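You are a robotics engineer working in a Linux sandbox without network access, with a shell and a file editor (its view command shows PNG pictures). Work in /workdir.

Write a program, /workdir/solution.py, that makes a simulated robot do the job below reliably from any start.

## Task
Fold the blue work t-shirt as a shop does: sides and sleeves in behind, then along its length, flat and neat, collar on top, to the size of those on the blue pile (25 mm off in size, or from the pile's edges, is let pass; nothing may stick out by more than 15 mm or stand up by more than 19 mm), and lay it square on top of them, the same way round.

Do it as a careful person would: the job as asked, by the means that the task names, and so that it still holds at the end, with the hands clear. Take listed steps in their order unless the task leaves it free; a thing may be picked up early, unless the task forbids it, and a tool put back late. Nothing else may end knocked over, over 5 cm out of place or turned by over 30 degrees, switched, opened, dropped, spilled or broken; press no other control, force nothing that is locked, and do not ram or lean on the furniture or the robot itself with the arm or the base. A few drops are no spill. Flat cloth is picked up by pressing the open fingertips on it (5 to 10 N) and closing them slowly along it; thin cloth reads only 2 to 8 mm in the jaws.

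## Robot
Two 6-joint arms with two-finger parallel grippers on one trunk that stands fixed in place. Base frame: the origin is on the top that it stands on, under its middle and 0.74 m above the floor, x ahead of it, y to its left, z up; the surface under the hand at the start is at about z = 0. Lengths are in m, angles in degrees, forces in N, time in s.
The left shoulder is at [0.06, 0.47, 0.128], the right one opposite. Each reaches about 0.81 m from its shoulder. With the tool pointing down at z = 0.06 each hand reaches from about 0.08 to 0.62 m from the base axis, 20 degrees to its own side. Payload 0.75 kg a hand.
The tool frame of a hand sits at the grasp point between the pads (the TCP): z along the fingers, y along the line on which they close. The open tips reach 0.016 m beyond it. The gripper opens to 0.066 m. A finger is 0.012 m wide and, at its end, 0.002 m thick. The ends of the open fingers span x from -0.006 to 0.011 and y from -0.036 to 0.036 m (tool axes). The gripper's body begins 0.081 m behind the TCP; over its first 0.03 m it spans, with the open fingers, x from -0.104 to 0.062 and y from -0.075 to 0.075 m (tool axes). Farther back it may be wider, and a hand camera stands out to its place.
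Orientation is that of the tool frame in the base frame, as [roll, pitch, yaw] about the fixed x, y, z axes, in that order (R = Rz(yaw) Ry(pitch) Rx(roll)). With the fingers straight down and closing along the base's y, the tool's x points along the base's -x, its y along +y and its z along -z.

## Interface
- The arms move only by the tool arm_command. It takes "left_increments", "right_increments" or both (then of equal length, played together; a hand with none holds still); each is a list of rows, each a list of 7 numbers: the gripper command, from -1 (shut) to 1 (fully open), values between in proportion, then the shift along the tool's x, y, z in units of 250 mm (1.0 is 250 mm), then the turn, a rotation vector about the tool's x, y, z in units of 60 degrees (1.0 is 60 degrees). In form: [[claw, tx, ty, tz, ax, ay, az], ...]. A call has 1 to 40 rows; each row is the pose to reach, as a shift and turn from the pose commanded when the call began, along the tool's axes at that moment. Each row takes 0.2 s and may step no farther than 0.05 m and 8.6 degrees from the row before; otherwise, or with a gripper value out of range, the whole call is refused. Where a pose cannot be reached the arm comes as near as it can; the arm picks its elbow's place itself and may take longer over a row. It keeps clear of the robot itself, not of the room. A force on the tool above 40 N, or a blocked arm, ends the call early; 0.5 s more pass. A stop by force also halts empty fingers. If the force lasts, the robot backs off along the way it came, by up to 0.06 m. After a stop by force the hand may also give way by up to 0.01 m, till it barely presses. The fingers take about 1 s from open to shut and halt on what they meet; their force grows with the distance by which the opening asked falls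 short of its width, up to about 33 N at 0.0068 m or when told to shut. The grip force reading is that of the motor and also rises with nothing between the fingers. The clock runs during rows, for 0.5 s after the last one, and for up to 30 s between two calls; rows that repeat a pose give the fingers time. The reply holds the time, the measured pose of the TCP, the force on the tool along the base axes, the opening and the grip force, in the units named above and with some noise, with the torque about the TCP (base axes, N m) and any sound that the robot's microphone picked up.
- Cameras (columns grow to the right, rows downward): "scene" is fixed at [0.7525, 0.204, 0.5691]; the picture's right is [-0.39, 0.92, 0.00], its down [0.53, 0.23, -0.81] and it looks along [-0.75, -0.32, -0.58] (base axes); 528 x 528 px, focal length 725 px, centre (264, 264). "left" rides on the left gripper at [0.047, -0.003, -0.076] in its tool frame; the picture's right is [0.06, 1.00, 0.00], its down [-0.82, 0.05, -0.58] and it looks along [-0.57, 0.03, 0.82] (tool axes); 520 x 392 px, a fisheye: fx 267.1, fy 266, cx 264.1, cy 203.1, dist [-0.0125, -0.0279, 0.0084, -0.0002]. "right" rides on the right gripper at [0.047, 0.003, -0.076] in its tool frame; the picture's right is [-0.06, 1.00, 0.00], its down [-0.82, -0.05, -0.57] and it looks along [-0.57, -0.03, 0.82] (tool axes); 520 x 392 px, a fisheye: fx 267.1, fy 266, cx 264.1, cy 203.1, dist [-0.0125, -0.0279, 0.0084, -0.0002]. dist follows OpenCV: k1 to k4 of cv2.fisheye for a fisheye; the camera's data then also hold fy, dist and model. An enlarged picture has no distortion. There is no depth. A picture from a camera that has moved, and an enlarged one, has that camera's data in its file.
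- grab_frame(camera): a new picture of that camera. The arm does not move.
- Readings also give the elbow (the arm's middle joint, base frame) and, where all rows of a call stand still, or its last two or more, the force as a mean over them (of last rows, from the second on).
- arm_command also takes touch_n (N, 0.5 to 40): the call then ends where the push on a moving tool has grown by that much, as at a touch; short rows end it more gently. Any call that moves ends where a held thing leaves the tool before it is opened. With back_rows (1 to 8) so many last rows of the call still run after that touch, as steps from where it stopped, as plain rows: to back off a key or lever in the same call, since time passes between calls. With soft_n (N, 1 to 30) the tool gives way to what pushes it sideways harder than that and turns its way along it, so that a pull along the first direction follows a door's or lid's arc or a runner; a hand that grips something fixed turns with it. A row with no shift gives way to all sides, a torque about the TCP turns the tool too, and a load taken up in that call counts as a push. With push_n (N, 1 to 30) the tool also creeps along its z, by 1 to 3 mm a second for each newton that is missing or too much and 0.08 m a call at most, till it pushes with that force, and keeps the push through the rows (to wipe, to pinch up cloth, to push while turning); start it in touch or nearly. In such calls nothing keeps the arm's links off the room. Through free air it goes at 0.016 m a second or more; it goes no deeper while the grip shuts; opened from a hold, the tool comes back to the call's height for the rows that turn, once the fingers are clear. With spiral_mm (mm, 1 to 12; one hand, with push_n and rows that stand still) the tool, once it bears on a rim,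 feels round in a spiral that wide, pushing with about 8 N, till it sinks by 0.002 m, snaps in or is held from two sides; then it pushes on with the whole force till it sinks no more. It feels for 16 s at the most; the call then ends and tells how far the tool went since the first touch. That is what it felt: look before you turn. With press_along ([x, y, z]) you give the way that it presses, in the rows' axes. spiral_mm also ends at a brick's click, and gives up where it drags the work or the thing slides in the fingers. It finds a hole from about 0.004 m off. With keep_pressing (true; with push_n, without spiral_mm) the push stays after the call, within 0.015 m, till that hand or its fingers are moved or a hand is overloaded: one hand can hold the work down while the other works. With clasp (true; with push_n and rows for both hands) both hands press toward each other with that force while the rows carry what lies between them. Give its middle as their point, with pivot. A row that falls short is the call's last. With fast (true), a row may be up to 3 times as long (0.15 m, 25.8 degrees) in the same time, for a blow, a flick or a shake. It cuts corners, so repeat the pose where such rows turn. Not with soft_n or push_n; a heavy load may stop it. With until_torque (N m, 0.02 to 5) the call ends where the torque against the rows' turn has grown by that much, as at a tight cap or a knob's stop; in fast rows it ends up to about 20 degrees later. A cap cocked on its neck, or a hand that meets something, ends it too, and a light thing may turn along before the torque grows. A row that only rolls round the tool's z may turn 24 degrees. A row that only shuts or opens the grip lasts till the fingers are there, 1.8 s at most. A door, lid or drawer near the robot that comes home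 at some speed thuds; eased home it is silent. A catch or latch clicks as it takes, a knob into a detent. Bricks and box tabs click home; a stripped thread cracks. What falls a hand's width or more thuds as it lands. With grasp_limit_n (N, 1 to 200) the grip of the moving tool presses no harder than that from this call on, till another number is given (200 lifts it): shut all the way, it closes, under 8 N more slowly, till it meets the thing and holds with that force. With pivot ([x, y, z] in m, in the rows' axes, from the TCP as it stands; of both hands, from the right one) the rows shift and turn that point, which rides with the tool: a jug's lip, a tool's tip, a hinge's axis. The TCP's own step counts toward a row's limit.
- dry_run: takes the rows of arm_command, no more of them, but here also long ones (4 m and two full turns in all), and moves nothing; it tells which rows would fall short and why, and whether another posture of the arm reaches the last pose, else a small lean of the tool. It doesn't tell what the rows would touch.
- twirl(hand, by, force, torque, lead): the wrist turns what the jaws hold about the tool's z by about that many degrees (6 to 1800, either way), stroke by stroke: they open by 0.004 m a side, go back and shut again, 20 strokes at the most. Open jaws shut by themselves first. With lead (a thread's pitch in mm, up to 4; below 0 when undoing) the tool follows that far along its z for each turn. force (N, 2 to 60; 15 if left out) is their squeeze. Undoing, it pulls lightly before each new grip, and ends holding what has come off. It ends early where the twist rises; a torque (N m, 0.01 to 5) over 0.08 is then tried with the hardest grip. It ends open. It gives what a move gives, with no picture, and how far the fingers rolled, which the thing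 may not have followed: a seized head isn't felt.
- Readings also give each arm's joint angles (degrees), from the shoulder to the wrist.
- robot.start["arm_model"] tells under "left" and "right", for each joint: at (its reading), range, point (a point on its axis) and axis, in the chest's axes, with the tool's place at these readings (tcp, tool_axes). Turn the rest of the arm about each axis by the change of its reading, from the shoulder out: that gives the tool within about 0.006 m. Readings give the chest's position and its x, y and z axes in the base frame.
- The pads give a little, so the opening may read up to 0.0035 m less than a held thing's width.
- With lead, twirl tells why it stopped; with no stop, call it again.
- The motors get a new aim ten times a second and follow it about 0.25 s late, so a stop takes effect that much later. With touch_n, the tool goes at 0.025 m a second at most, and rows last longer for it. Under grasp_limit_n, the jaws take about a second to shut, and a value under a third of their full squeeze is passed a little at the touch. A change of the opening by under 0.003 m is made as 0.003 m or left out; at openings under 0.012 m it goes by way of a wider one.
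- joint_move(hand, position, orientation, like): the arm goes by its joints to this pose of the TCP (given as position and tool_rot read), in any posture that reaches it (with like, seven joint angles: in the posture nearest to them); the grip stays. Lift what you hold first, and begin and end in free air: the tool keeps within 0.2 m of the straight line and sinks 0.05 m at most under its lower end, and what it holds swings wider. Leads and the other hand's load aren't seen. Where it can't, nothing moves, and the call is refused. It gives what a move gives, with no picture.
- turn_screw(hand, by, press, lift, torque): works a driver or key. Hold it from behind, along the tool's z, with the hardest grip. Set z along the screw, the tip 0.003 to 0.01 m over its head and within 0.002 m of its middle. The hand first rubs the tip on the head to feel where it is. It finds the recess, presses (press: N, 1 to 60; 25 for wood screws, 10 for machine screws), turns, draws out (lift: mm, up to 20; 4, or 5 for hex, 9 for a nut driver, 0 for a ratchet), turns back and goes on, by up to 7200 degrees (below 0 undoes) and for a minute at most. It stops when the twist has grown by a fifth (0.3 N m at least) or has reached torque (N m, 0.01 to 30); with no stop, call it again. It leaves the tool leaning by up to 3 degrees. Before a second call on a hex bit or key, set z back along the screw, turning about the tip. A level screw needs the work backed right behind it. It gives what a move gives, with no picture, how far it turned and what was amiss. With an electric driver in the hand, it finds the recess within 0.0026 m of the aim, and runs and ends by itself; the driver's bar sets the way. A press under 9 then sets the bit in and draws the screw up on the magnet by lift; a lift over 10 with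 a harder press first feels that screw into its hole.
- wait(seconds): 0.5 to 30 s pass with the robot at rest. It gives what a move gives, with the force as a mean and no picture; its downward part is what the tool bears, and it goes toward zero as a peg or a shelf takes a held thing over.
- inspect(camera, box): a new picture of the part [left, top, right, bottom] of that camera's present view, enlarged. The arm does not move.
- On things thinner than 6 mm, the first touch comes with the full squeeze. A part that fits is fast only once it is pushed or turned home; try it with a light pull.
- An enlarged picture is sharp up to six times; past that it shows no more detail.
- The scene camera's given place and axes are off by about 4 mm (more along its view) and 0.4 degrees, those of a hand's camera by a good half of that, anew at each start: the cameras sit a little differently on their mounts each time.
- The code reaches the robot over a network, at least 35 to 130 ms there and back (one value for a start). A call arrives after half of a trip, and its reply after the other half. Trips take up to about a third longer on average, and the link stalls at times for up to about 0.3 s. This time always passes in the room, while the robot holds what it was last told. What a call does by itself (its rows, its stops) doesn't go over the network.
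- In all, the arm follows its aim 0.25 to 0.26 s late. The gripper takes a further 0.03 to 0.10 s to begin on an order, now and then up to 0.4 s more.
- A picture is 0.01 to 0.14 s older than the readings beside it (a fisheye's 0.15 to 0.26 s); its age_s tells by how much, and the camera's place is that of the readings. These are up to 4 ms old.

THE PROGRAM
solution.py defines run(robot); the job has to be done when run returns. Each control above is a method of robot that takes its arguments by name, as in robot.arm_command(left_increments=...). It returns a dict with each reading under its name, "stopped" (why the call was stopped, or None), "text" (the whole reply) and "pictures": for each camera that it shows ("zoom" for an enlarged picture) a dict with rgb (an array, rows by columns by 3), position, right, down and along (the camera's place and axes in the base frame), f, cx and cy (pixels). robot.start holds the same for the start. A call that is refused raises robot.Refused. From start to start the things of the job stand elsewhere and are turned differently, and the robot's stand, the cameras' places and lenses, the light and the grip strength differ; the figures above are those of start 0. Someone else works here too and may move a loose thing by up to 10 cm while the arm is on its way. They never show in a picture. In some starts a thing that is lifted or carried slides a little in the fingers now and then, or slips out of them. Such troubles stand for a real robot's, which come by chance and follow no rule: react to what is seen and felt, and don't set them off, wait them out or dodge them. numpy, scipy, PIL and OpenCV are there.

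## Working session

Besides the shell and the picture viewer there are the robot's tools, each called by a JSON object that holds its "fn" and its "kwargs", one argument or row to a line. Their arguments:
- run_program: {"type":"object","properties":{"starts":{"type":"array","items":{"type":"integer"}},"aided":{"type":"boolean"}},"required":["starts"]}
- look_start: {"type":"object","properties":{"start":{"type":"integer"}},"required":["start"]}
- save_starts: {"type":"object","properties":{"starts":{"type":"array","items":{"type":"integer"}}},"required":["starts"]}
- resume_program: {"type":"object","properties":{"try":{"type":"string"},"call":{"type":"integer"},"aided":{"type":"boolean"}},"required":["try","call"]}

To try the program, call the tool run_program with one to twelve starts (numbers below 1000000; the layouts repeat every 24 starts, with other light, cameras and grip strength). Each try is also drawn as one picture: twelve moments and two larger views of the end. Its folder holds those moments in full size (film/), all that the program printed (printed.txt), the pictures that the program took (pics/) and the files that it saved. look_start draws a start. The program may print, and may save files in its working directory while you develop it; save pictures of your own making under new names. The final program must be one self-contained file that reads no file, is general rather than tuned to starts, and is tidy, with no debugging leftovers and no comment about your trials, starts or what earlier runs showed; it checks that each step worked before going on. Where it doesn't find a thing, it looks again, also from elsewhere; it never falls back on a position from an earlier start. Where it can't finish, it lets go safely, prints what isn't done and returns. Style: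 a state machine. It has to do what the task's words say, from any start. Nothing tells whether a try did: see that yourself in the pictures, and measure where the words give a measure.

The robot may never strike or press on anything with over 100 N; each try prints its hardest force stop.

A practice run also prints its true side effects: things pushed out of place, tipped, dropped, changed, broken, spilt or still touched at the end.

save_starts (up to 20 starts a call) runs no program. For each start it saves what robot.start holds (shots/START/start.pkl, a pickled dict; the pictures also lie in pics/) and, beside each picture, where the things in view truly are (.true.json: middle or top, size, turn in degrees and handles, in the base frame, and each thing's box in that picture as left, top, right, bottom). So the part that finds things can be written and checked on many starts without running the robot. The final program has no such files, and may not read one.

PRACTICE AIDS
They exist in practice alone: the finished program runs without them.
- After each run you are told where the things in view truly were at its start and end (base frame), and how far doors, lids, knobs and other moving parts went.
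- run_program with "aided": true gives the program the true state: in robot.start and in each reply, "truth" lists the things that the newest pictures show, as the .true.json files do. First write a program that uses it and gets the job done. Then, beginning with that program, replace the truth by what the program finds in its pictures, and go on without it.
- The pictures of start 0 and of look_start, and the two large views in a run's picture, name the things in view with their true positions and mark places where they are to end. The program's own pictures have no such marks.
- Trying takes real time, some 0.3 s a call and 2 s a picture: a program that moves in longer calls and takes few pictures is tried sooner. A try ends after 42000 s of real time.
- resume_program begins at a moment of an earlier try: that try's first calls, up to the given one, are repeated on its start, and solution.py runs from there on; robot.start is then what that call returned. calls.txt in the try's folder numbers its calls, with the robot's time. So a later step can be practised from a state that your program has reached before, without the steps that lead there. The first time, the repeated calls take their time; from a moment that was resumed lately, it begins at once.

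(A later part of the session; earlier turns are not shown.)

View /workdir/viz/s1.png

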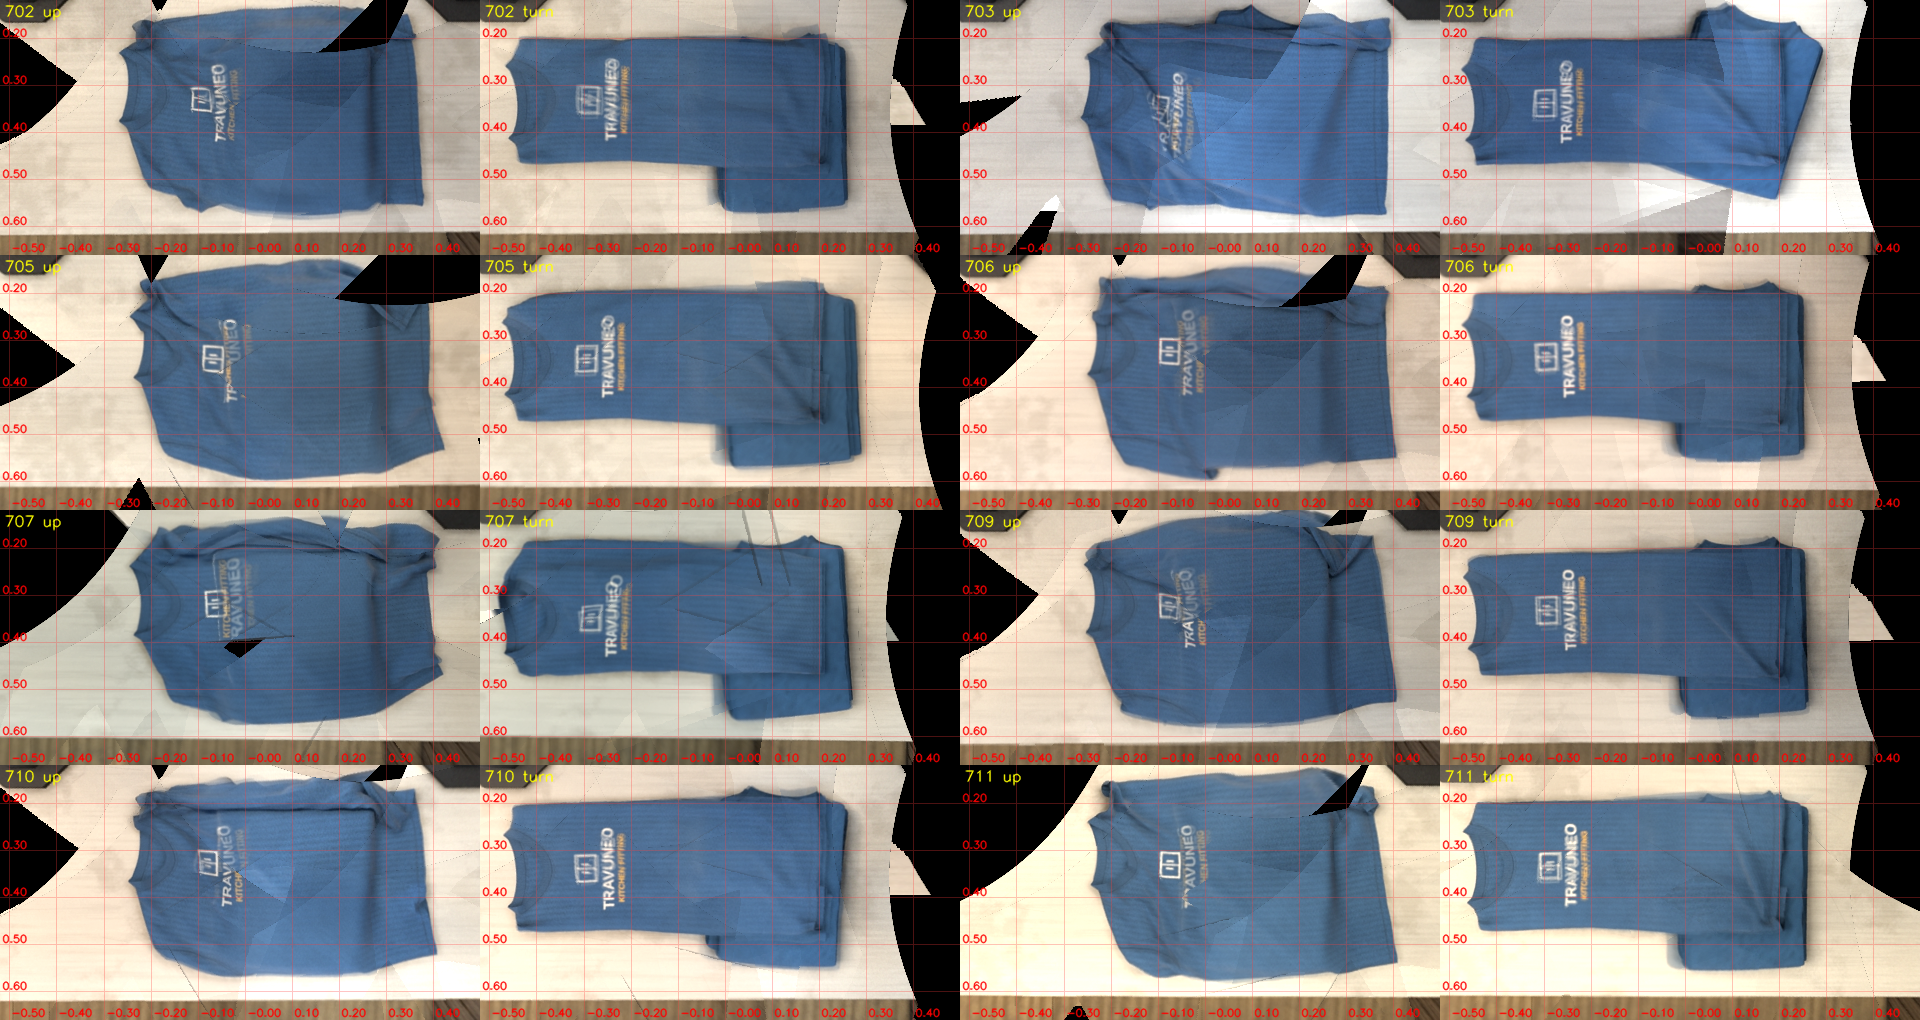

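View /workdir/viz/s.png

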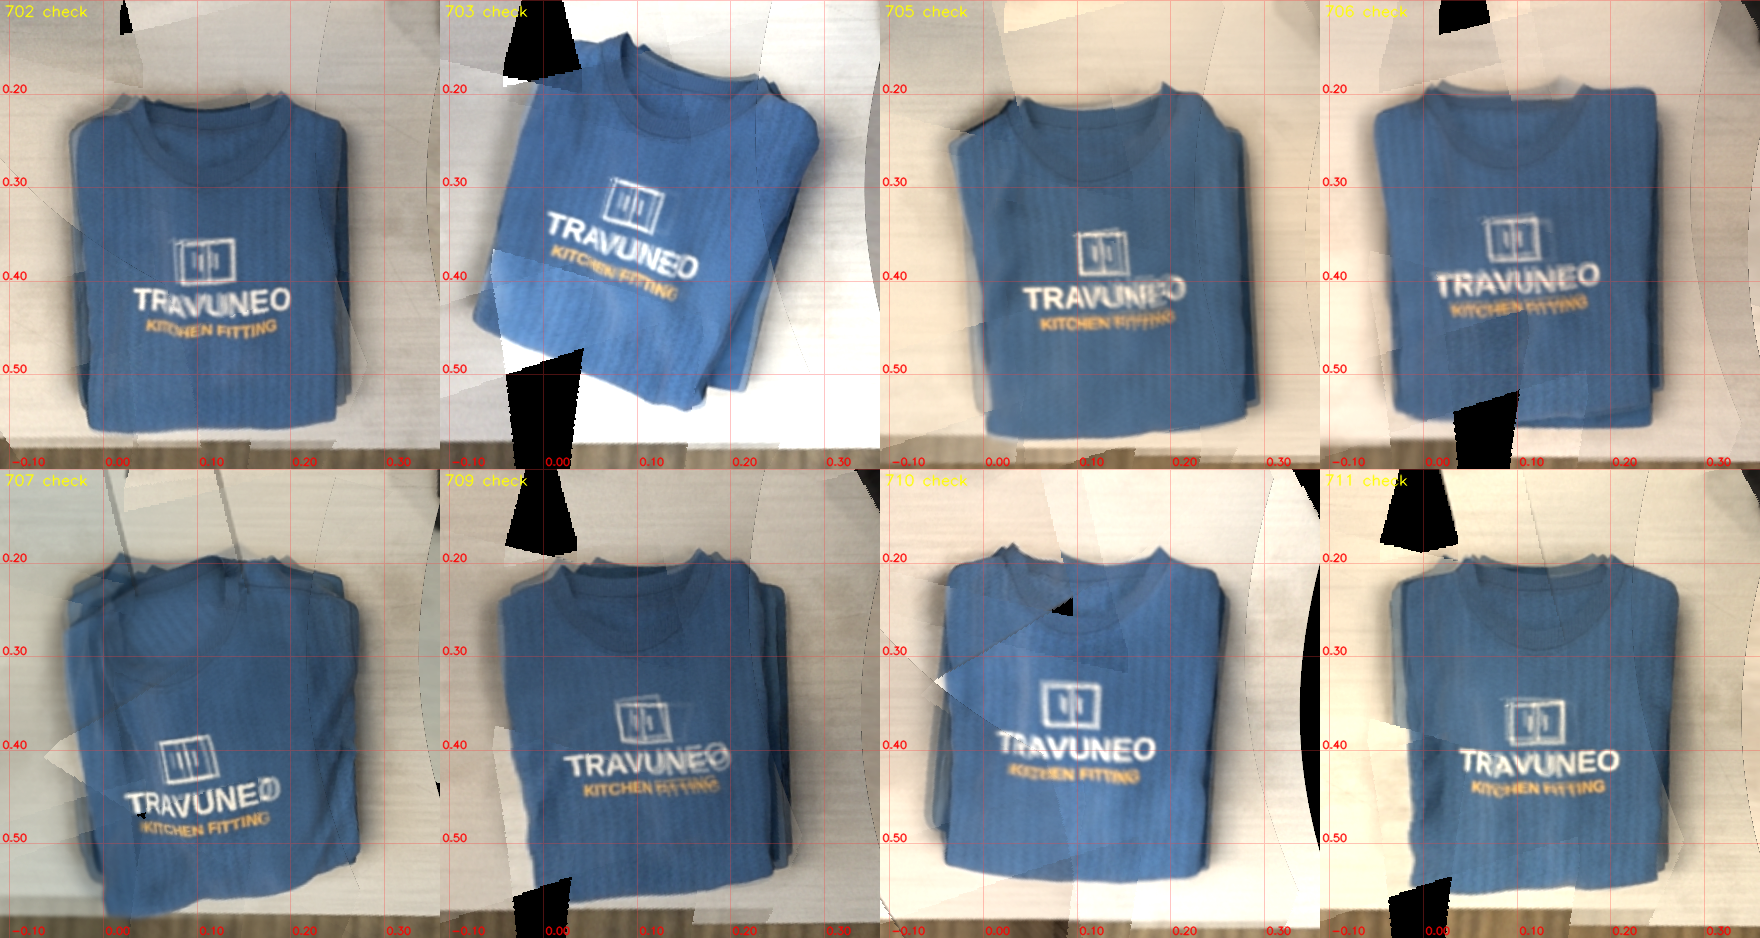

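```bash
cd /workdir && wc -l dev/core.py dev/find.py dev/motion.py dev/job.py && cat dev/core.py dev/find.py
```

```text
  374 dev/core.py
  308 dev/find.py
  289 dev/motion.py
  437 dev/job.py
 1408 total
import cv2
import numpy as np
from scipy.ndimage import gaussian_filter1d, maximum_filter1d
from scipy.optimize import least_squares
from scipy.spatial.transform import Rotation

LEFT, RIGHT = "left", "right"
HANDS = (LEFT, RIGHT)
BLUE = 0.185
OPEN = 0.066
TOLERANCE = 0.025

# The work t-shirt, lying flat.
NECK_WIDTH, HEM_WIDTH = 0.158, 0.455
NECK_TO_CORNER, SHOULDER_TO_CORNER, SHOULDER_TO_HEM = 0.69, 0.605, 0.66
STRIP_WIDTH = 0.266  # with its sides folded in; it spreads to the pile's width as it is laid down
PILE_HEIGHT = 0.039
ON_TABLE, ON_PILE, ON_SHIRT = 0.004, 0.028, 0.052


# ---------------------------------------------------------------- geometry

def rot_y(degrees):
    c, s = np.cos(np.radians(degrees)), np.sin(np.radians(degrees))
    return np.array([[c, 0, s], [0, 1, 0], [-s, 0, c]])


def rot_z(degrees):
    c, s = np.cos(np.radians(degrees)), np.sin(np.radians(degrees))
    return np.array([[c, -s, 0], [s, c, 0], [0, 0, 1]])


def heading(vector):
    return np.degrees(np.arctan2(vector[1], vector[0]))


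def direction(degrees):
    return np.array([np.cos(np.radians(degrees)), np.sin(np.radians(degrees))])


def wrap(degrees):
    return (degrees + 180) % 360 - 180


def norm(vector):
    return float(np.linalg.norm(vector))


def unit(vector):
    return np.asarray(vector, float) / norm(vector)


def at(xy, z):
    return np.array([xy[0], xy[1], z], float)


def lean(tilt, toward):
    """The turn that makes downward fingers point a little toward a heading."""
    return rot_z(toward) @ rot_y(-tilt) @ rot_z(-toward)


def tool(yaw, tilt=0.0, toward=0.0):
    """Fingers down, camera facing `yaw`, then leaned."""
    return lean(tilt, toward) @ rot_z(yaw) @ np.diag([-1.0, 1.0, -1.0])


def tip_offset(axes):
    """From the TCP to the point between the finger tips that touches a level surface first."""
    corners = np.array([[-0.005, 0, 0.016], [0.006, 0, 0.016]]) @ axes.T
    weights = np.exp(-(corners[:, 2] - corners[:, 2].min()) / 0.001)
    return weights @ corners / weights.sum()


class Arm:
    """Kinematics of one arm, with the errors of its joint readings and of its camera's mount and colours."""

    UPPER, FORE, HAND, SAG = np.hypot(0.3, 0.06), 0.3, 0.2, 0.012
    CRANK = np.degrees(np.arctan2(0.06, 0.3))
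    LOWEST = np.array([-175, -60, CRANK + 10, -175, 12, -175])
    HIGHEST = np.array([175, 70, 178, 175, 126, 175])

    def __init__(self, name, start):
        self.name = name
        self.sign = 1 if name == RIGHT else -1
        self.shoulder = np.add(start["chest position"], start["arm_model"][name]["point"][1])
        self.offsets = np.zeros(6)
        self.mount = np.zeros(6)
        self.cast = -0.05

    def joints(self, reading):
        return np.array(reading[self.name + "_joint angles"])[[0, 1, 3, 4, 5, 6]]

    def forward(self, q):
        base = rot_z(self.sign * q[0])
        fore = base @ rot_y(q[1] + q[2])
        axes = fore @ rot_z(self.sign * q[3]) @ rot_y(q[4]) @ rot_z(self.sign * q[5])
        elbow = self.shoulder + (base @ rot_y(q[1] + self.CRANK))[:, 2] * self.UPPER
        return elbow + fore[:, 2] * self.FORE + axes[:, 2] * self.HAND, axes

    def inverse(self, place, axes):
        """Joint angles for a pose; the arm is stretched toward one that is out of reach."""
        wrist = place - axes[:, 2] * self.HAND - self.shoulder
        cosine = (wrist @ wrist - self.UPPER ** 2 - self.FORE ** 2) / (2 * self.UPPER * self.FORE)
        bend = np.arccos(np.clip(cosine, -1, 1))
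        pitch = np.degrees(np.arctan2(norm(wrist[:2]), wrist[2])
                           - np.arctan2(self.FORE * np.sin(bend), self.UPPER + self.FORE * np.cos(bend)))
        rest = (rot_z(heading(wrist)) @ rot_y(pitch + np.degrees(bend))).T @ axes
        return np.array([self.sign * heading(wrist), pitch - self.CRANK, np.degrees(bend) + self.CRANK,
                         self.sign * heading(rest[:, 2]), np.degrees(np.arccos(np.clip(rest[2, 2], -1, 1))),
                         self.sign * heading([-rest[2, 0], rest[2, 1]])])

    def overreach(self, place, axes):
        """How far the wrist, which is aimed high to make up for its sag, lies beyond the arm's length."""
        return norm(place - axes[:, 2] * self.HAND + [0, 0, self.SAG] - self.shoulder) - self.UPPER - self.FORE

    def room(self, place, axes):
        """Degrees left to the nearest joint limit; below zero the pose is out of reach."""
        q = self.inverse(place, axes) - self.offsets
        return min((q - self.LOWEST).min(), (self.HIGHEST - q).min()) - 1000 * max(self.overreach(place, axes), 0)

    def elbow_out(self, tip, axes):
        """How far the elbow stands out sideways beyond the shoulder."""
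        q = np.radians(self.inverse(tip - tip_offset(axes), axes)[:2] + [0, self.CRANK])
        return -self.UPPER * np.sin(q[0]) * np.sin(q[1])

    def motor_pose(self, place, axes):
        """The pose that the motors read when the tool truly has the given one."""
        return self.forward(self.inverse(place, axes) - self.offsets)

    def within_reach(self, place, axes):
        """The pose, leaned away from the shoulder where the arm is too short for it."""
        for _ in range(40):
            if self.overreach(place, axes) < -0.002:
                break
            axes = Rotation.from_rotvec(0.02 * np.cross(axes[:, 2], unit(place - self.shoulder))).as_matrix() @ axes
        return place, axes

    def corrected(self, q, place, axes):
        """The true pose of something that rides on the tool and is read at the given pose."""
        read_place, read_axes = self.forward(q)
        true_place, true_axes = self.forward(q + self.offsets)
        turn = true_axes @ read_axes.T
        return true_place + turn @ (place - read_place), turn @ axes

    def radius(self, xy):
        return norm(np.asarray(xy)[:2] - self.shoulder[:2])

    def azimuth(self, xy):
        return heading(np.asarray(xy)[:2] - self.shoulder[:2])

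    def first_in_reach(self, tip, options, spare):
        """The tips' place and the first of the tool's axes that get there with room to spare in the joints."""
        tip = np.array(tip, float)
        return tip, max(options, key=lambda axes: min(self.room(tip - tip_offset(axes), axes), spare))

    def leaning_out(self, tip, axes):
        """The tips' place and the given tool, leaned outward as far as it takes to get there."""
        return self.first_in_reach(tip, [lean(tilt, self.azimuth(tip)) @ axes for tilt in range(0, 61, 2)], 6)

    def reaching(self, tip, yaw=None, toward=None, least=0, spare=20):
        """The tips' place and the most upright tool that gets there."""
        outward = self.azimuth(tip)
        most = int(np.interp(tip[2], (0.0, 0.15), (48, 90)))
        return self.first_in_reach(tip, [
            tool(outward if yaw is None else yaw, tilt, outward if toward is None else toward)
            for tilt in range(least, most + 1, 2)], spare)


# ------------------------------------------------------------------ vision

class Grid:
    """A raster over the table: rows run along x, columns along y."""

    def __init__(self, x_range, y_range, cell):
        self.origin, self.cell = np.array([x_range[0], y_range[0]]), cell
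        self.xy = np.stack(np.meshgrid(np.arange(*x_range, cell), np.arange(*y_range, cell), indexing="ij"), -1)

    def to_world(self, pixels):
        return self.origin + np.asarray(pixels, float)[..., ::-1] * self.cell

    def sample(self, image, xy):
        index = np.rint((np.asarray(xy) - self.origin) / self.cell).astype(int)
        index = np.clip(index, 0, np.array(image.shape[:2]) - 1)
        return image[index[..., 0], index[..., 1]]


def disc(radius):
    return cv2.getStructuringElement(cv2.MORPH_ELLIPSE, (2 * radius + 1, 2 * radius + 1))


def grow(mask, radius):
    return cv2.dilate(mask.astype(np.uint8), disc(radius)) > 0


def shrink(mask, radius):
    return cv2.erode(mask.astype(np.uint8), disc(radius)) > 0


class View:
    """A picture of a hand camera, placed by the calibrated arm."""

    FIELD = 262

    def __init__(self, arm, picture, reading):
        self.arm, self.q = arm, arm.joints(reading)
        self.rgb = np.asarray(picture["rgb"])
        self.read_place = np.array(picture["position"], float)
        self.read_axes = np.array([picture["right"], picture["down"], picture["along"]], float).T
        self.focal = np.array([picture["f"], picture["fy"]])
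        self.centre = np.array([picture["cx"], picture["cy"]]) - 0.5
        self.dist = np.array(picture["dist"])
        self.clear = self._clear_of_fingers(reading[arm.name + "_gripper_width"])

    def _clear_of_fingers(self, opening):
        rows, columns = np.mgrid[:self.rgb.shape[0], :self.rgb.shape[1]]
        u, v = columns - self.centre[0], rows - self.centre[1]
        side = np.abs(u - (0.06 * v + 2) * self.arm.sign * 0.5)
        tip = 1250 * opening
        fingers = (side > tip - 16 + 0.15 * (v + 55)) & (v > -66 + 0.3 * np.clip(side - tip, 0, 130))
        return (np.hypot(u, v) < self.FIELD) & ~fingers

    def pose(self):
        mount = self.arm.mount
        return self.arm.corrected(self.q, self.read_place + self.read_axes @ mount[3:],
                                  self.read_axes @ Rotation.from_rotvec(mount[:3]).as_matrix())

    def _spread(self, angle):
        return np.polyval(np.r_[self.dist[::-1], 1], angle ** 2)

    def project(self, xy, z):
        place, axes = self.pose()
        seen = (xy - place[:2]) @ axes[:2] + (z - place[2]) * axes[2]
        across = np.hypot(seen[..., 0], seen[..., 1]) + 1e-9
        angle = np.minimum(np.arctan2(across, seen[..., 2]), 1.3)
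        return self.centre + self.focal * seen[..., :2] * (angle * self._spread(angle) / across)[..., None]

    def rays(self, pixels):
        """Unit rays in the camera's own axes."""
        flat = (pixels - self.centre) / self.focal
        radius = angle = np.linalg.norm(flat, axis=-1) + 1e-9
        for _ in range(8):
            angle = radius / self._spread(angle)
        return np.column_stack([flat * (np.sin(angle) / radius)[:, None], np.cos(angle)])

    def from_above(self, grid, z):
        """The picture laid onto the plane at height z, and where it is valid."""
        pixels = self.project(grid.xy, z).astype(np.float32)
        valid = cv2.remap(self.clear.astype(np.uint8), pixels, None, cv2.INTER_NEAREST) > 0
        return cv2.remap(self.rgb, pixels, None, cv2.INTER_LINEAR), valid


def blueness(rgb):
    rgb = rgb.astype(np.float32)
    return (rgb[..., 2] - rgb[..., 0]) / (rgb[..., 2] + rgb[..., 0] + 20)


def balance_colours(views):
    """Takes each camera's colour cast from the light table top."""
    for arm in {view.arm for view in views}:
        pixels = np.concatenate([view.rgb[view.clear][::7] for view in views if view.arm is arm])
        light = pixels.max(-1)
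        arm.cast = float(np.median(blueness(pixels[(light > 0.8 * np.percentile(light, 85)) & (light < 252)])))


class Chart:
    """What several views show on the plane at height z, each weighted by its sharpness there."""

    GRID = Grid((0.04, 0.68), (-0.88, 0.88), 0.002)

    def __init__(self, views, z, grid=GRID):
        self.grid = grid
        cloth, bare, dark = (np.zeros(grid.xy.shape[:2]) for _ in range(3))
        for view in views:
            rgb, valid = view.from_above(grid, z)
            place = view.pose()[0]
            height = place[2] - z
            weight = valid * height / (((grid.xy - place[:2]) ** 2).sum(-1) + height ** 2) ** 1.5
            blue = blueness(rgb) - view.arm.cast > BLUE
            lit = rgb.max(-1) > 0.4 * np.percentile(view.rgb.max(-1)[view.clear], 85)
            cloth += weight * blue
            bare += weight * (lit & ~blue)
            dark += weight * ~(lit | blue)
        self.share = cloth / (cloth + bare + 1e-9)
        self.seen = cloth + bare > 0.5
        self.dark = dark > cloth + bare

    def cloth(self, agreement=0.7):
        return grow(shrink(shrink(grow(self.seen & (self.share > agreement), 3), 3), 2), 2)


class Calibration:
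    """Finds the arms' joint errors from features that several views of the table share."""

    GRID = Grid((-0.08, 0.64), (-0.8, 0.8), 0.0015)
    PLANE = 0.015
    SPREAD = np.tile(np.r_[1.5, 0.5, 0.5, 3, 3, 3, [0.004] * 3, [0.002] * 3], 2)

    def __init__(self, arms, views):
        self.arms, self.views = arms, views

    def solve(self):
        """Sets the errors in the arms; returns the fewest good matches that an arm has."""
        errors = np.concatenate([np.r_[arm.offsets, arm.mount] for arm in self.arms]) / self.SPREAD
        for gate, scales in ((0.12, (0.02, 0.005, 0.002)), (0.02, (0.002, 0.001))):
            self._match(gate)
            if len(self.bare) < 20:
                return 0
            for scale in scales:
                errors = least_squares(self._residuals, errors, args=(scale,), max_nfev=12).x
            self._apply(errors)
        good = np.abs(self._misses()[0]) < 0.002
        owner = np.array([view.arm.name for view in self.views])[self.pairs]
        return min(int((good & (owner == arm.name).any(1)).sum()) for arm in self.arms)

    def _apply(self, errors):
        for arm, own in zip(self.arms, (errors * self.SPREAD).reshape(2, 12)):
            arm.offsets, arm.mount = own[:6], own[6:]

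    def _features(self, view):
        rgb, valid = view.from_above(self.GRID, self.PLANE)
        grey = np.log(cv2.cvtColor(rgb, cv2.COLOR_RGB2GRAY).astype(np.float32) + 12) * valid
        mean = cv2.blur(grey, (61, 61)) / (cv2.blur(valid.astype(np.float32), (61, 61)) + 1e-3)
        image = (128 + 127 * np.tanh(3 * (grey - mean) * valid)).astype(np.uint8)
        sift = cv2.SIFT_create(2500, contrastThreshold=0.006)
        found = {point.pt: point for point in sift.detect(image, shrink(valid, 6).astype(np.uint8))
                 if point.size > 3}
        for point in found.values():
            point.angle = 0
        points, descriptors = sift.compute(image, list(found.values()))
        if not points:
            return None
        xy = self.GRID.to_world([point.pt for point in points])
        bare = self.GRID.sample(~grow(valid & (blueness(rgb) - view.arm.cast > BLUE), 16), xy)
        return xy, view.rays(view.project(xy, self.PLANE)), descriptors, bare

    def _match(self, gate):
        features = [self._features(view) for view in self.views]
        usable = [i for i, found in enumerate(features) if found is not None]
        pairs, rays, bare = [], [], []
        for i, j in ((i, j) for i in usable for j in usable if j < i):
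            (xy_a, rays_a, text_a, bare_a), (xy_b, rays_b, text_b, bare_b) = features[i], features[j]
            cost = (text_a ** 2).sum(1)[:, None] + (text_b ** 2).sum(1) - 2 * text_a @ text_b.T
            cost[np.hypot(xy_a[:, :1] - xy_b[:, 0], xy_a[:, 1:] - xy_b[:, 1]) > gate] = 1e6
            a, b = np.arange(len(cost)), cost.argmin(1)
< truncated lines 351-402 >
...in points.T])
        self.cells = grid.xy[mask]

    def turning(self, reach):
        """By how many degrees the outline turns at each point; corners are above zero, notches below."""
        steps = int(reach / self.SPACING)
        before = self.points - np.roll(self.points, steps, 0)
        return wrap(heading(np.roll(before, -steps, 0).T) - heading(before.T))

    def corners(self, least, reach=0.024):
        turning = self.turning(reach)
        peaks = turning == maximum_filter1d(turning, int(reach / self.SPACING) * 2 + 1, mode="wrap")
        return np.flatnonzero(peaks & (turning > least))

    def cloth_round(self, point, radius):
        return self.cells[np.linalg.norm(self.cells - point, axis=1) < radius]

    def inward(self, point, radius=0.04):
        return unit(self.cloth_round(point, radius).mean(0) - point)

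    def bay(self):
        """The index of the deepest point of the largest hollow, and those of the ends of its mouth."""
        pixels = np.rint(self.points * 1e4).astype(np.int32)
        hull = np.sort(cv2.convexHull(pixels, returnPoints=False).ravel())
        best = 0, 0, 0, 0
        for first, last in zip(hull, np.r_[hull[1:], hull[0] + len(pixels)]):
            span = np.arange(first, last + 1) % len(pixels)
            inward = direction(heading(self.points[span[-1]] - self.points[first]) + 90)
            depth = (self.points[span] - self.points[first]) @ inward
            best = max(best, (depth.max(), span[depth.argmax()], first, span[-1]))
        return best[1:]


def patches(mask, least_cells):
    """The connected parts of a mask without their holes, the largest first."""
    contours = cv2.findContours(mask.astype(np.uint8), cv2.RETR_EXTERNAL, cv2.CHAIN_APPROX_NONE)[0]
    return [cv2.drawContours(np.zeros(mask.shape, np.uint8), [contour], -1, 1, -1) > 0
            for contour in sorted(contours, key=cv2.contourArea, reverse=True)
            if cv2.contourArea(contour) >= least_cells]


class Box:
    """A rectangle on the table; its heading runs along its length, from the collar to the fold."""

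    def __init__(self, centre, heading, length, width):
        self.centre, self.heading, self.length, self.width = np.array(centre, float), heading, length, width

    def axes(self):
        return rot_z(self.heading)[:2, :2]

    def point(self, along, left):
        return self.centre + self.axes() @ [along, left]

    def own(self, xy):
        return (xy - self.centre) @ self.axes()

    def gap(self, xy):
        """How far points lie outside; below zero they are inside."""
        return (np.abs(self.own(xy)) - [self.length / 2, self.width / 2]).max(-1)

    def corners(self):
        return np.array([self.point(i * self.length / 2, j * self.width / 2) for i in (-1, 1) for j in (-1, 1)])

    def moved(self, centre, heading):
        return Box(centre, heading, self.length, self.width)


def reach_of_cloth(chart, mask, starts, way, span):
    """How far the cloth goes from each start in one direction; nan where its edge is not seen."""
    steps = np.arange(0, span, 0.001)
    rays = starts[:, None] + steps[:, None] * way
    first = chart.grid.sample(mask, rays).argmin(1)
    beyond = starts + (steps[first] + 0.004)[:, None] * way
    return np.where((first > 0) & chart.grid.sample(chart.seen, beyond), steps[first] - 0.0005, np.nan)


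def edge_offsets(chart, mask, box, side, slack=0.035):
    """Along one side of a box, given as its outward normal: the places, and the cloth's edge from the centre."""
    normal, tangent = np.array(side), np.array([-side[1], side[0]])
    half = np.array([box.length, box.width]) / 2
    places = np.linspace(-0.75, 0.92 if side[1] else 0.75, 41 + 20 * abs(side[1])) * abs(half @ tangent)
    places = np.sort(places * (tangent[0] or 1))
    depth = abs(half @ normal) - slack
    starts = box.centre + (places[:, None] * tangent + depth * normal) @ box.axes().T
    offsets = depth + reach_of_cloth(chart, mask, starts, box.axes() @ normal, 2 * slack)
    return places[~np.isnan(offsets)], offsets[~np.isnan(offsets)]


FOLD, COLLAR, LEFT_SIDE, RIGHT_SIDE = (1, 0), (-1, 0), (0, 1), (0, -1)


def fit_box(chart, mask, box, resize):
    """Settles a box on the edges of a folded shirt that are in view; None if they are too few."""
    for slack in (0.04, 0.025, 0.02):
        edges = {side: edge_offsets(chart, mask, box, side, slack) for side in (FOLD, LEFT_SIDE, RIGHT_SIDE)}
        edges = {side: edge for side, edge in edges.items() if len(edge[0]) >= (14 if resize or side == FOLD else 4)}
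        if FOLD not in edges or len(edges) < (3 if resize else 2):
            return None
        slopes = [np.median((offsets[len(places) // 2:][:len(places) // 2] - offsets[:len(places) // 2])
                            / (places[len(places) // 2:][:len(places) // 2] - places[:len(places) // 2]))
                  for places, offsets in edges.values()]
        slope = np.average(slopes, weights=[np.ptp(places) ** 2 for places, _ in edges.values()])
        far = {side: np.median(offsets - slope * places) for side, (places, offsets) in edges.items()}
        length, width = box.length, box.width
        if resize:
            collar = edge_offsets(chart, mask, box, COLLAR, 0.05)[1]
            if len(collar) < 14:
                return None
            length, width = far[FOLD] + np.percentile(collar, 92), far[LEFT_SIDE] + far[RIGHT_SIDE]
        left = np.mean([side[1] * (far[side] - width / 2) for side in far if side != FOLD])
        box = Box(box.point(far[FOLD] - length / 2, left), box.heading - np.degrees(slope), length, width)
    return box


def filled(mask):
    return np.any([np.zeros_like(mask)] + patches(mask, 500), axis=0)


def discover_pile(chart):
    """The pile is the broadest patch of cloth; of its two ends the collar's is the uneven one."""
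    mask = filled(chart.cloth())
    depth = cv2.distanceTransform(mask.astype(np.uint8), cv2.DIST_L2, 5)
    if depth.max() * chart.grid.cell < 0.1:
        return None
    spine = patches(depth > 0.8 * depth.max(), 1)[0]
    corners = cv2.boxPoints(cv2.minAreaRect(chart.grid.xy[spine].astype(np.float32)))
    across, along = sorted((corners[1] - corners[0], corners[2] - corners[1]), key=norm)
    rim = 1.6 * depth.max() * chart.grid.cell
    box = Box(corners.mean(0), heading(along), norm(along) + rim, norm(across) + rim)
    ends = [edge_offsets(chart, mask, box, side, 0.05) for side in (FOLD, COLLAR)]
    if min(len(places) for places, _ in ends) < 14:
        return None
    uneven = [np.std(offsets - np.polyval(np.polyfit(places, offsets, 1), places)) for places, offsets in ends]
    return fit_box(chart, mask, box.moved(box.centre, wrap(box.heading + 180 * (uneven[0] > uneven[1]))), True)


def track_box(chart, box, cover=None, shift=0.12, turn=24):
    """Finds a known folded shirt again near where it is expected, by the half with the fold."""
    mask = filled(chart.cloth())
    worth = np.where(mask, 1.0, np.where(chart.seen, -1.0, 0.0))
    if cover is not None:
        worth[cover.gap(chart.grid.xy) < 0.008] = 0
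    ring = [(1, j) for j in np.linspace(-0.85, 0.85, 13)] + [(i, j) for i in np.linspace(0.2, 0.9, 5) for j in (-1, 1)]
    half = np.array([box.length, box.width]) / 2
    steps = np.arange(-shift, shift + 0.001, 0.008)
    shifts = np.stack(np.meshgrid(steps, steps), -1).reshape(-1, 1, 2)
    best = -np.inf, None
    for change in np.arange(-turn, turn + 1, 3):
        trial = box.moved(box.centre, box.heading + change)
        inner, outer = (chart.grid.sample(worth, box.centre + shifts + (ring * (half + rim)) @ trial.axes().T).mean(1)
                        for rim in (-0.014, 0.014))
        score = 2 * inner - outer - 0.5 * np.linalg.norm(shifts[:, 0], axis=1) - 0.001 * abs(change)
        if score.max() > best[0]:
            best = score.max(), trial.moved(box.centre + shifts[score.argmax(), 0], trial.heading)
    return fit_box(chart, mask, best[1], False) if best[0] > 1.5 else None


def measure_top(views, pile, z):
    """How far the cloth goes beyond the pile's widest points, and where on the pile its print lies."""
    chart = Chart(views, z)
    cloth = [patch for patch in patches(chart.cloth(), 5000) if chart.grid.sample(patch, pile.centre)]
    face = Chart(views, z + 0.01)
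    printed = face.seen & (face.share < 0.5) & (pile.gap(face.grid.xy) < -0.04)
    if not cloth or printed.sum() < 500:
        return None
    return pile.gap(chart.grid.xy[cloth[0]]).max() - 0.005, pile.own(face.grid.xy[printed].mean(0))


def right_end_of_table(chart):
    """Going right from the middle, the y at which the light table top ends."""
    x, y = chart.grid.xy[:, 0, 0], chart.grid.xy[0, :, 1]
    ended = (chart.dark | ~chart.seen)[(x > 0.25) & (x < 0.55)].mean(0) > 0.6
    return y[ended & (y < -0.3)].max(initial=y[0])


def largest_cloth(chart, beside=None):
    """The outline of the largest patch of cloth, leaving out what lies within a box."""
    mask = chart.cloth() if beside is None else chart.cloth() & (beside.gap(chart.grid.xy) > 0.014)
    found = patches(grow(shrink(mask, 3), 3), 5000)
    return Outline(chart.grid, found[0]) if found else None


def ends_of_heap(heap):
    """The shoulder and the hem corner of one side of a shirt that was dropped in a curved heap.

    The shoulder is the tip of the narrow end. From there round the inside of the curve, the hem
    corner is the first corner of the broad end.
    """
    deepest, *mouth = heap.bay()
    narrow = min(mouth, key=lambda end: len(heap.cloth_round(heap.points[end], 0.16)))
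    way = 1 if narrow == mouth[0] else -1
    count, corners = len(heap.points), heap.corners(42)
    corners = corners[heap.turning(0.05)[corners] > 42]
    if not len(corners):
        return None
    shoulder = min(corners, key=lambda corner: norm(heap.points[corner] - heap.points[narrow]))
    hem = min(corners, key=lambda corner: way * (corner - deepest) % count)
    return (heap.points[shoulder], heap.points[hem]) if shoulder != hem else None


def nearest_corner(outline, point, within):
    corners = outline.points[outline.corners(45)]
    distances = np.linalg.norm(corners - point, axis=1)
    return corners[distances.argmin()] if (distances < within).any() else None


def unlike_pile(views, pile, grid):
    """From 0 to 1, how much darker and duller than the pile's bare left part its top looks; prints don't count."""
    along, left = pile.own(grid.xy).transpose(2, 0, 1)
    bare = (np.abs(along + 0.05) < 0.06) & (np.abs(left - 0.06) < 0.032)
    total, count = np.zeros((2, *bare.shape), np.float32)
    for view in views:
        rgb, valid = view.from_above(grid, PILE_HEIGHT)
        rgb, valid = cv2.GaussianBlur(rgb.astype(np.float32), (0, 0), 1.2), shrink(valid, 2)
        if (valid & bare).sum() > 500:
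            hue = (rgb[..., 1] - rgb[..., 0]) / np.maximum(rgb[..., 2] - rgb[..., 0], 5)
            redder, darker, duller = (np.median(part[valid & bare]) - part
                                      for part in (hue, np.log(rgb.sum(-1) + 1), blueness(rgb)))
            plain = valid & (pile.gap(grid.xy) < -0.02) & ~grow((darker < -0.2) & (duller > 0.09), 3)
            total += plain * (redder / 0.04 + np.maximum(darker, 0) / 0.35 + duller / 0.1)
            count += plain
    return np.clip(total / (count + 1e-6) - 0.3, 0, 1)


def corner_on_pile(views, pile, expected):
    """The tip of a wedge of cloth that lies on the pile from the right."""
    grid = Grid(*zip(pile.centre - 0.2, pile.centre + 0.2), 0.002)
    cloth = unlike_pile(views, pile, grid)
    offsets = Grid((-0.04, 0.041), (-0.04, 0.041), grid.cell).xy.transpose(2, 0, 1)
    near, scores = np.hypot(*offsets) < 0.04, []
    for way in (-120, -95, -70):
        wedge = near & (np.abs(wrap(heading(offsets) - pile.heading - way)) < 45)
        scores.append(cv2.filter2D(cloth, -1, wedge / wedge.sum() - (near ^ wedge) / (near ^ wedge).sum()))
    score = np.max(scores, 0) - (((grid.xy - expected) / [0.3, 0.17]) ** 2).sum(-1)
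    return grid.xy[np.unravel_index(score.argmax(), score.shape)] + [0.005, -0.013] if score.max() > 0.45 else None


class FlatShirt:
    """A shirt that lies face up across the table, hem to the left, with its far half spread."""

    def __init__(self, outline):
        self.outline, points = outline, outline.points
        self.corner = int((points @ direction(45)).argmax())
        hem = self.walk(self.corner, 0.02, 0.2)
        self.down = direction(heading(hem[-1] - hem[0]) - 90)
        self.hem_bow = np.ptp(hem @ self.down)
        side = np.roll(np.arange(len(points)), -self.corner - 1)[::-1]
        from_hem = (points[self.corner] - points) @ self.down
        far_half = np.abs((points - points[self.corner]) @ direction(heading(self.down) + 90)) < 0.3
        peaks = side[((from_hem == maximum_filter1d(from_hem, 31, mode="wrap")) & (outline.turning(0.02) > 20)
                      & (from_hem > from_hem[far_half].max() - 0.025))[side]]
        self.neck = int(peaks[0]) if len(peaks) else None

    def walk(self, start, first, last):
        """The outline's points between two distances from one of them, counter-clockwise."""
        steps = np.arange(round(first / Outline.SPACING), round(last / Outline.SPACING) + 1)
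        return self.outline.points[(start + steps) % len(self.outline.points)]

    def is_spread(self):
        return (self.neck is not None and self.hem_bow < 0.025 and abs(heading(self.down) - 90) < 30
                and 0.88 < norm(np.subtract(*self.outline.points[[self.neck, self.corner]])) / NECK_TO_CORNER < 1.06)

    def fold_line(self, width):
        """Where the far side's fold meets the shoulder and the hem."""
        shoulder = self.walk(self.neck, 0, 1.1 * (width / 2 - NECK_WIDTH / 2) + 0.004)[-1]
        return shoulder, self.walk(self.corner, 0, HEM_WIDTH / 2 - width / 2 + 0.006)[-1]


def find_strip(chart, pile):
    """A shirt with its sides folded in and its hem on the pile, as a box that starts at the collar."""
    outline = largest_cloth(chart)
    if outline is None:
        return None
    top = outline.points[:, 1].min()
    levels = np.arange(top + 0.07, pile.corners()[:, 1].min() - 0.025, 0.005)
    middle = np.column_stack([np.full(len(levels), np.median(outline.cells[:, 0])), levels])
    far, near = (reach_of_cloth(chart, outline.mask, middle, [way, 0], 0.25) for way in (1, -1))
    seen = ~np.isnan(far + near)
    if seen.sum() < 35:
        return None
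    line = np.polyfit(levels[seen], (middle[:, 0] + (far - near) / 2)[seen], 1)
    down, origin = unit([line[0], 1]), np.array([np.polyval(line, top), top])
    along = (outline.points - origin) @ down
    if abs(heading(down) - 90) > 10 or np.ptp(np.percentile((far + near)[seen], (10, 90))) > 0.06:
        return None
    return Box(origin + down * (along.min() + pile.length / 2), heading(down), pile.length,
               float(np.median((far + near)[seen][-15:]) * down[1]))
```

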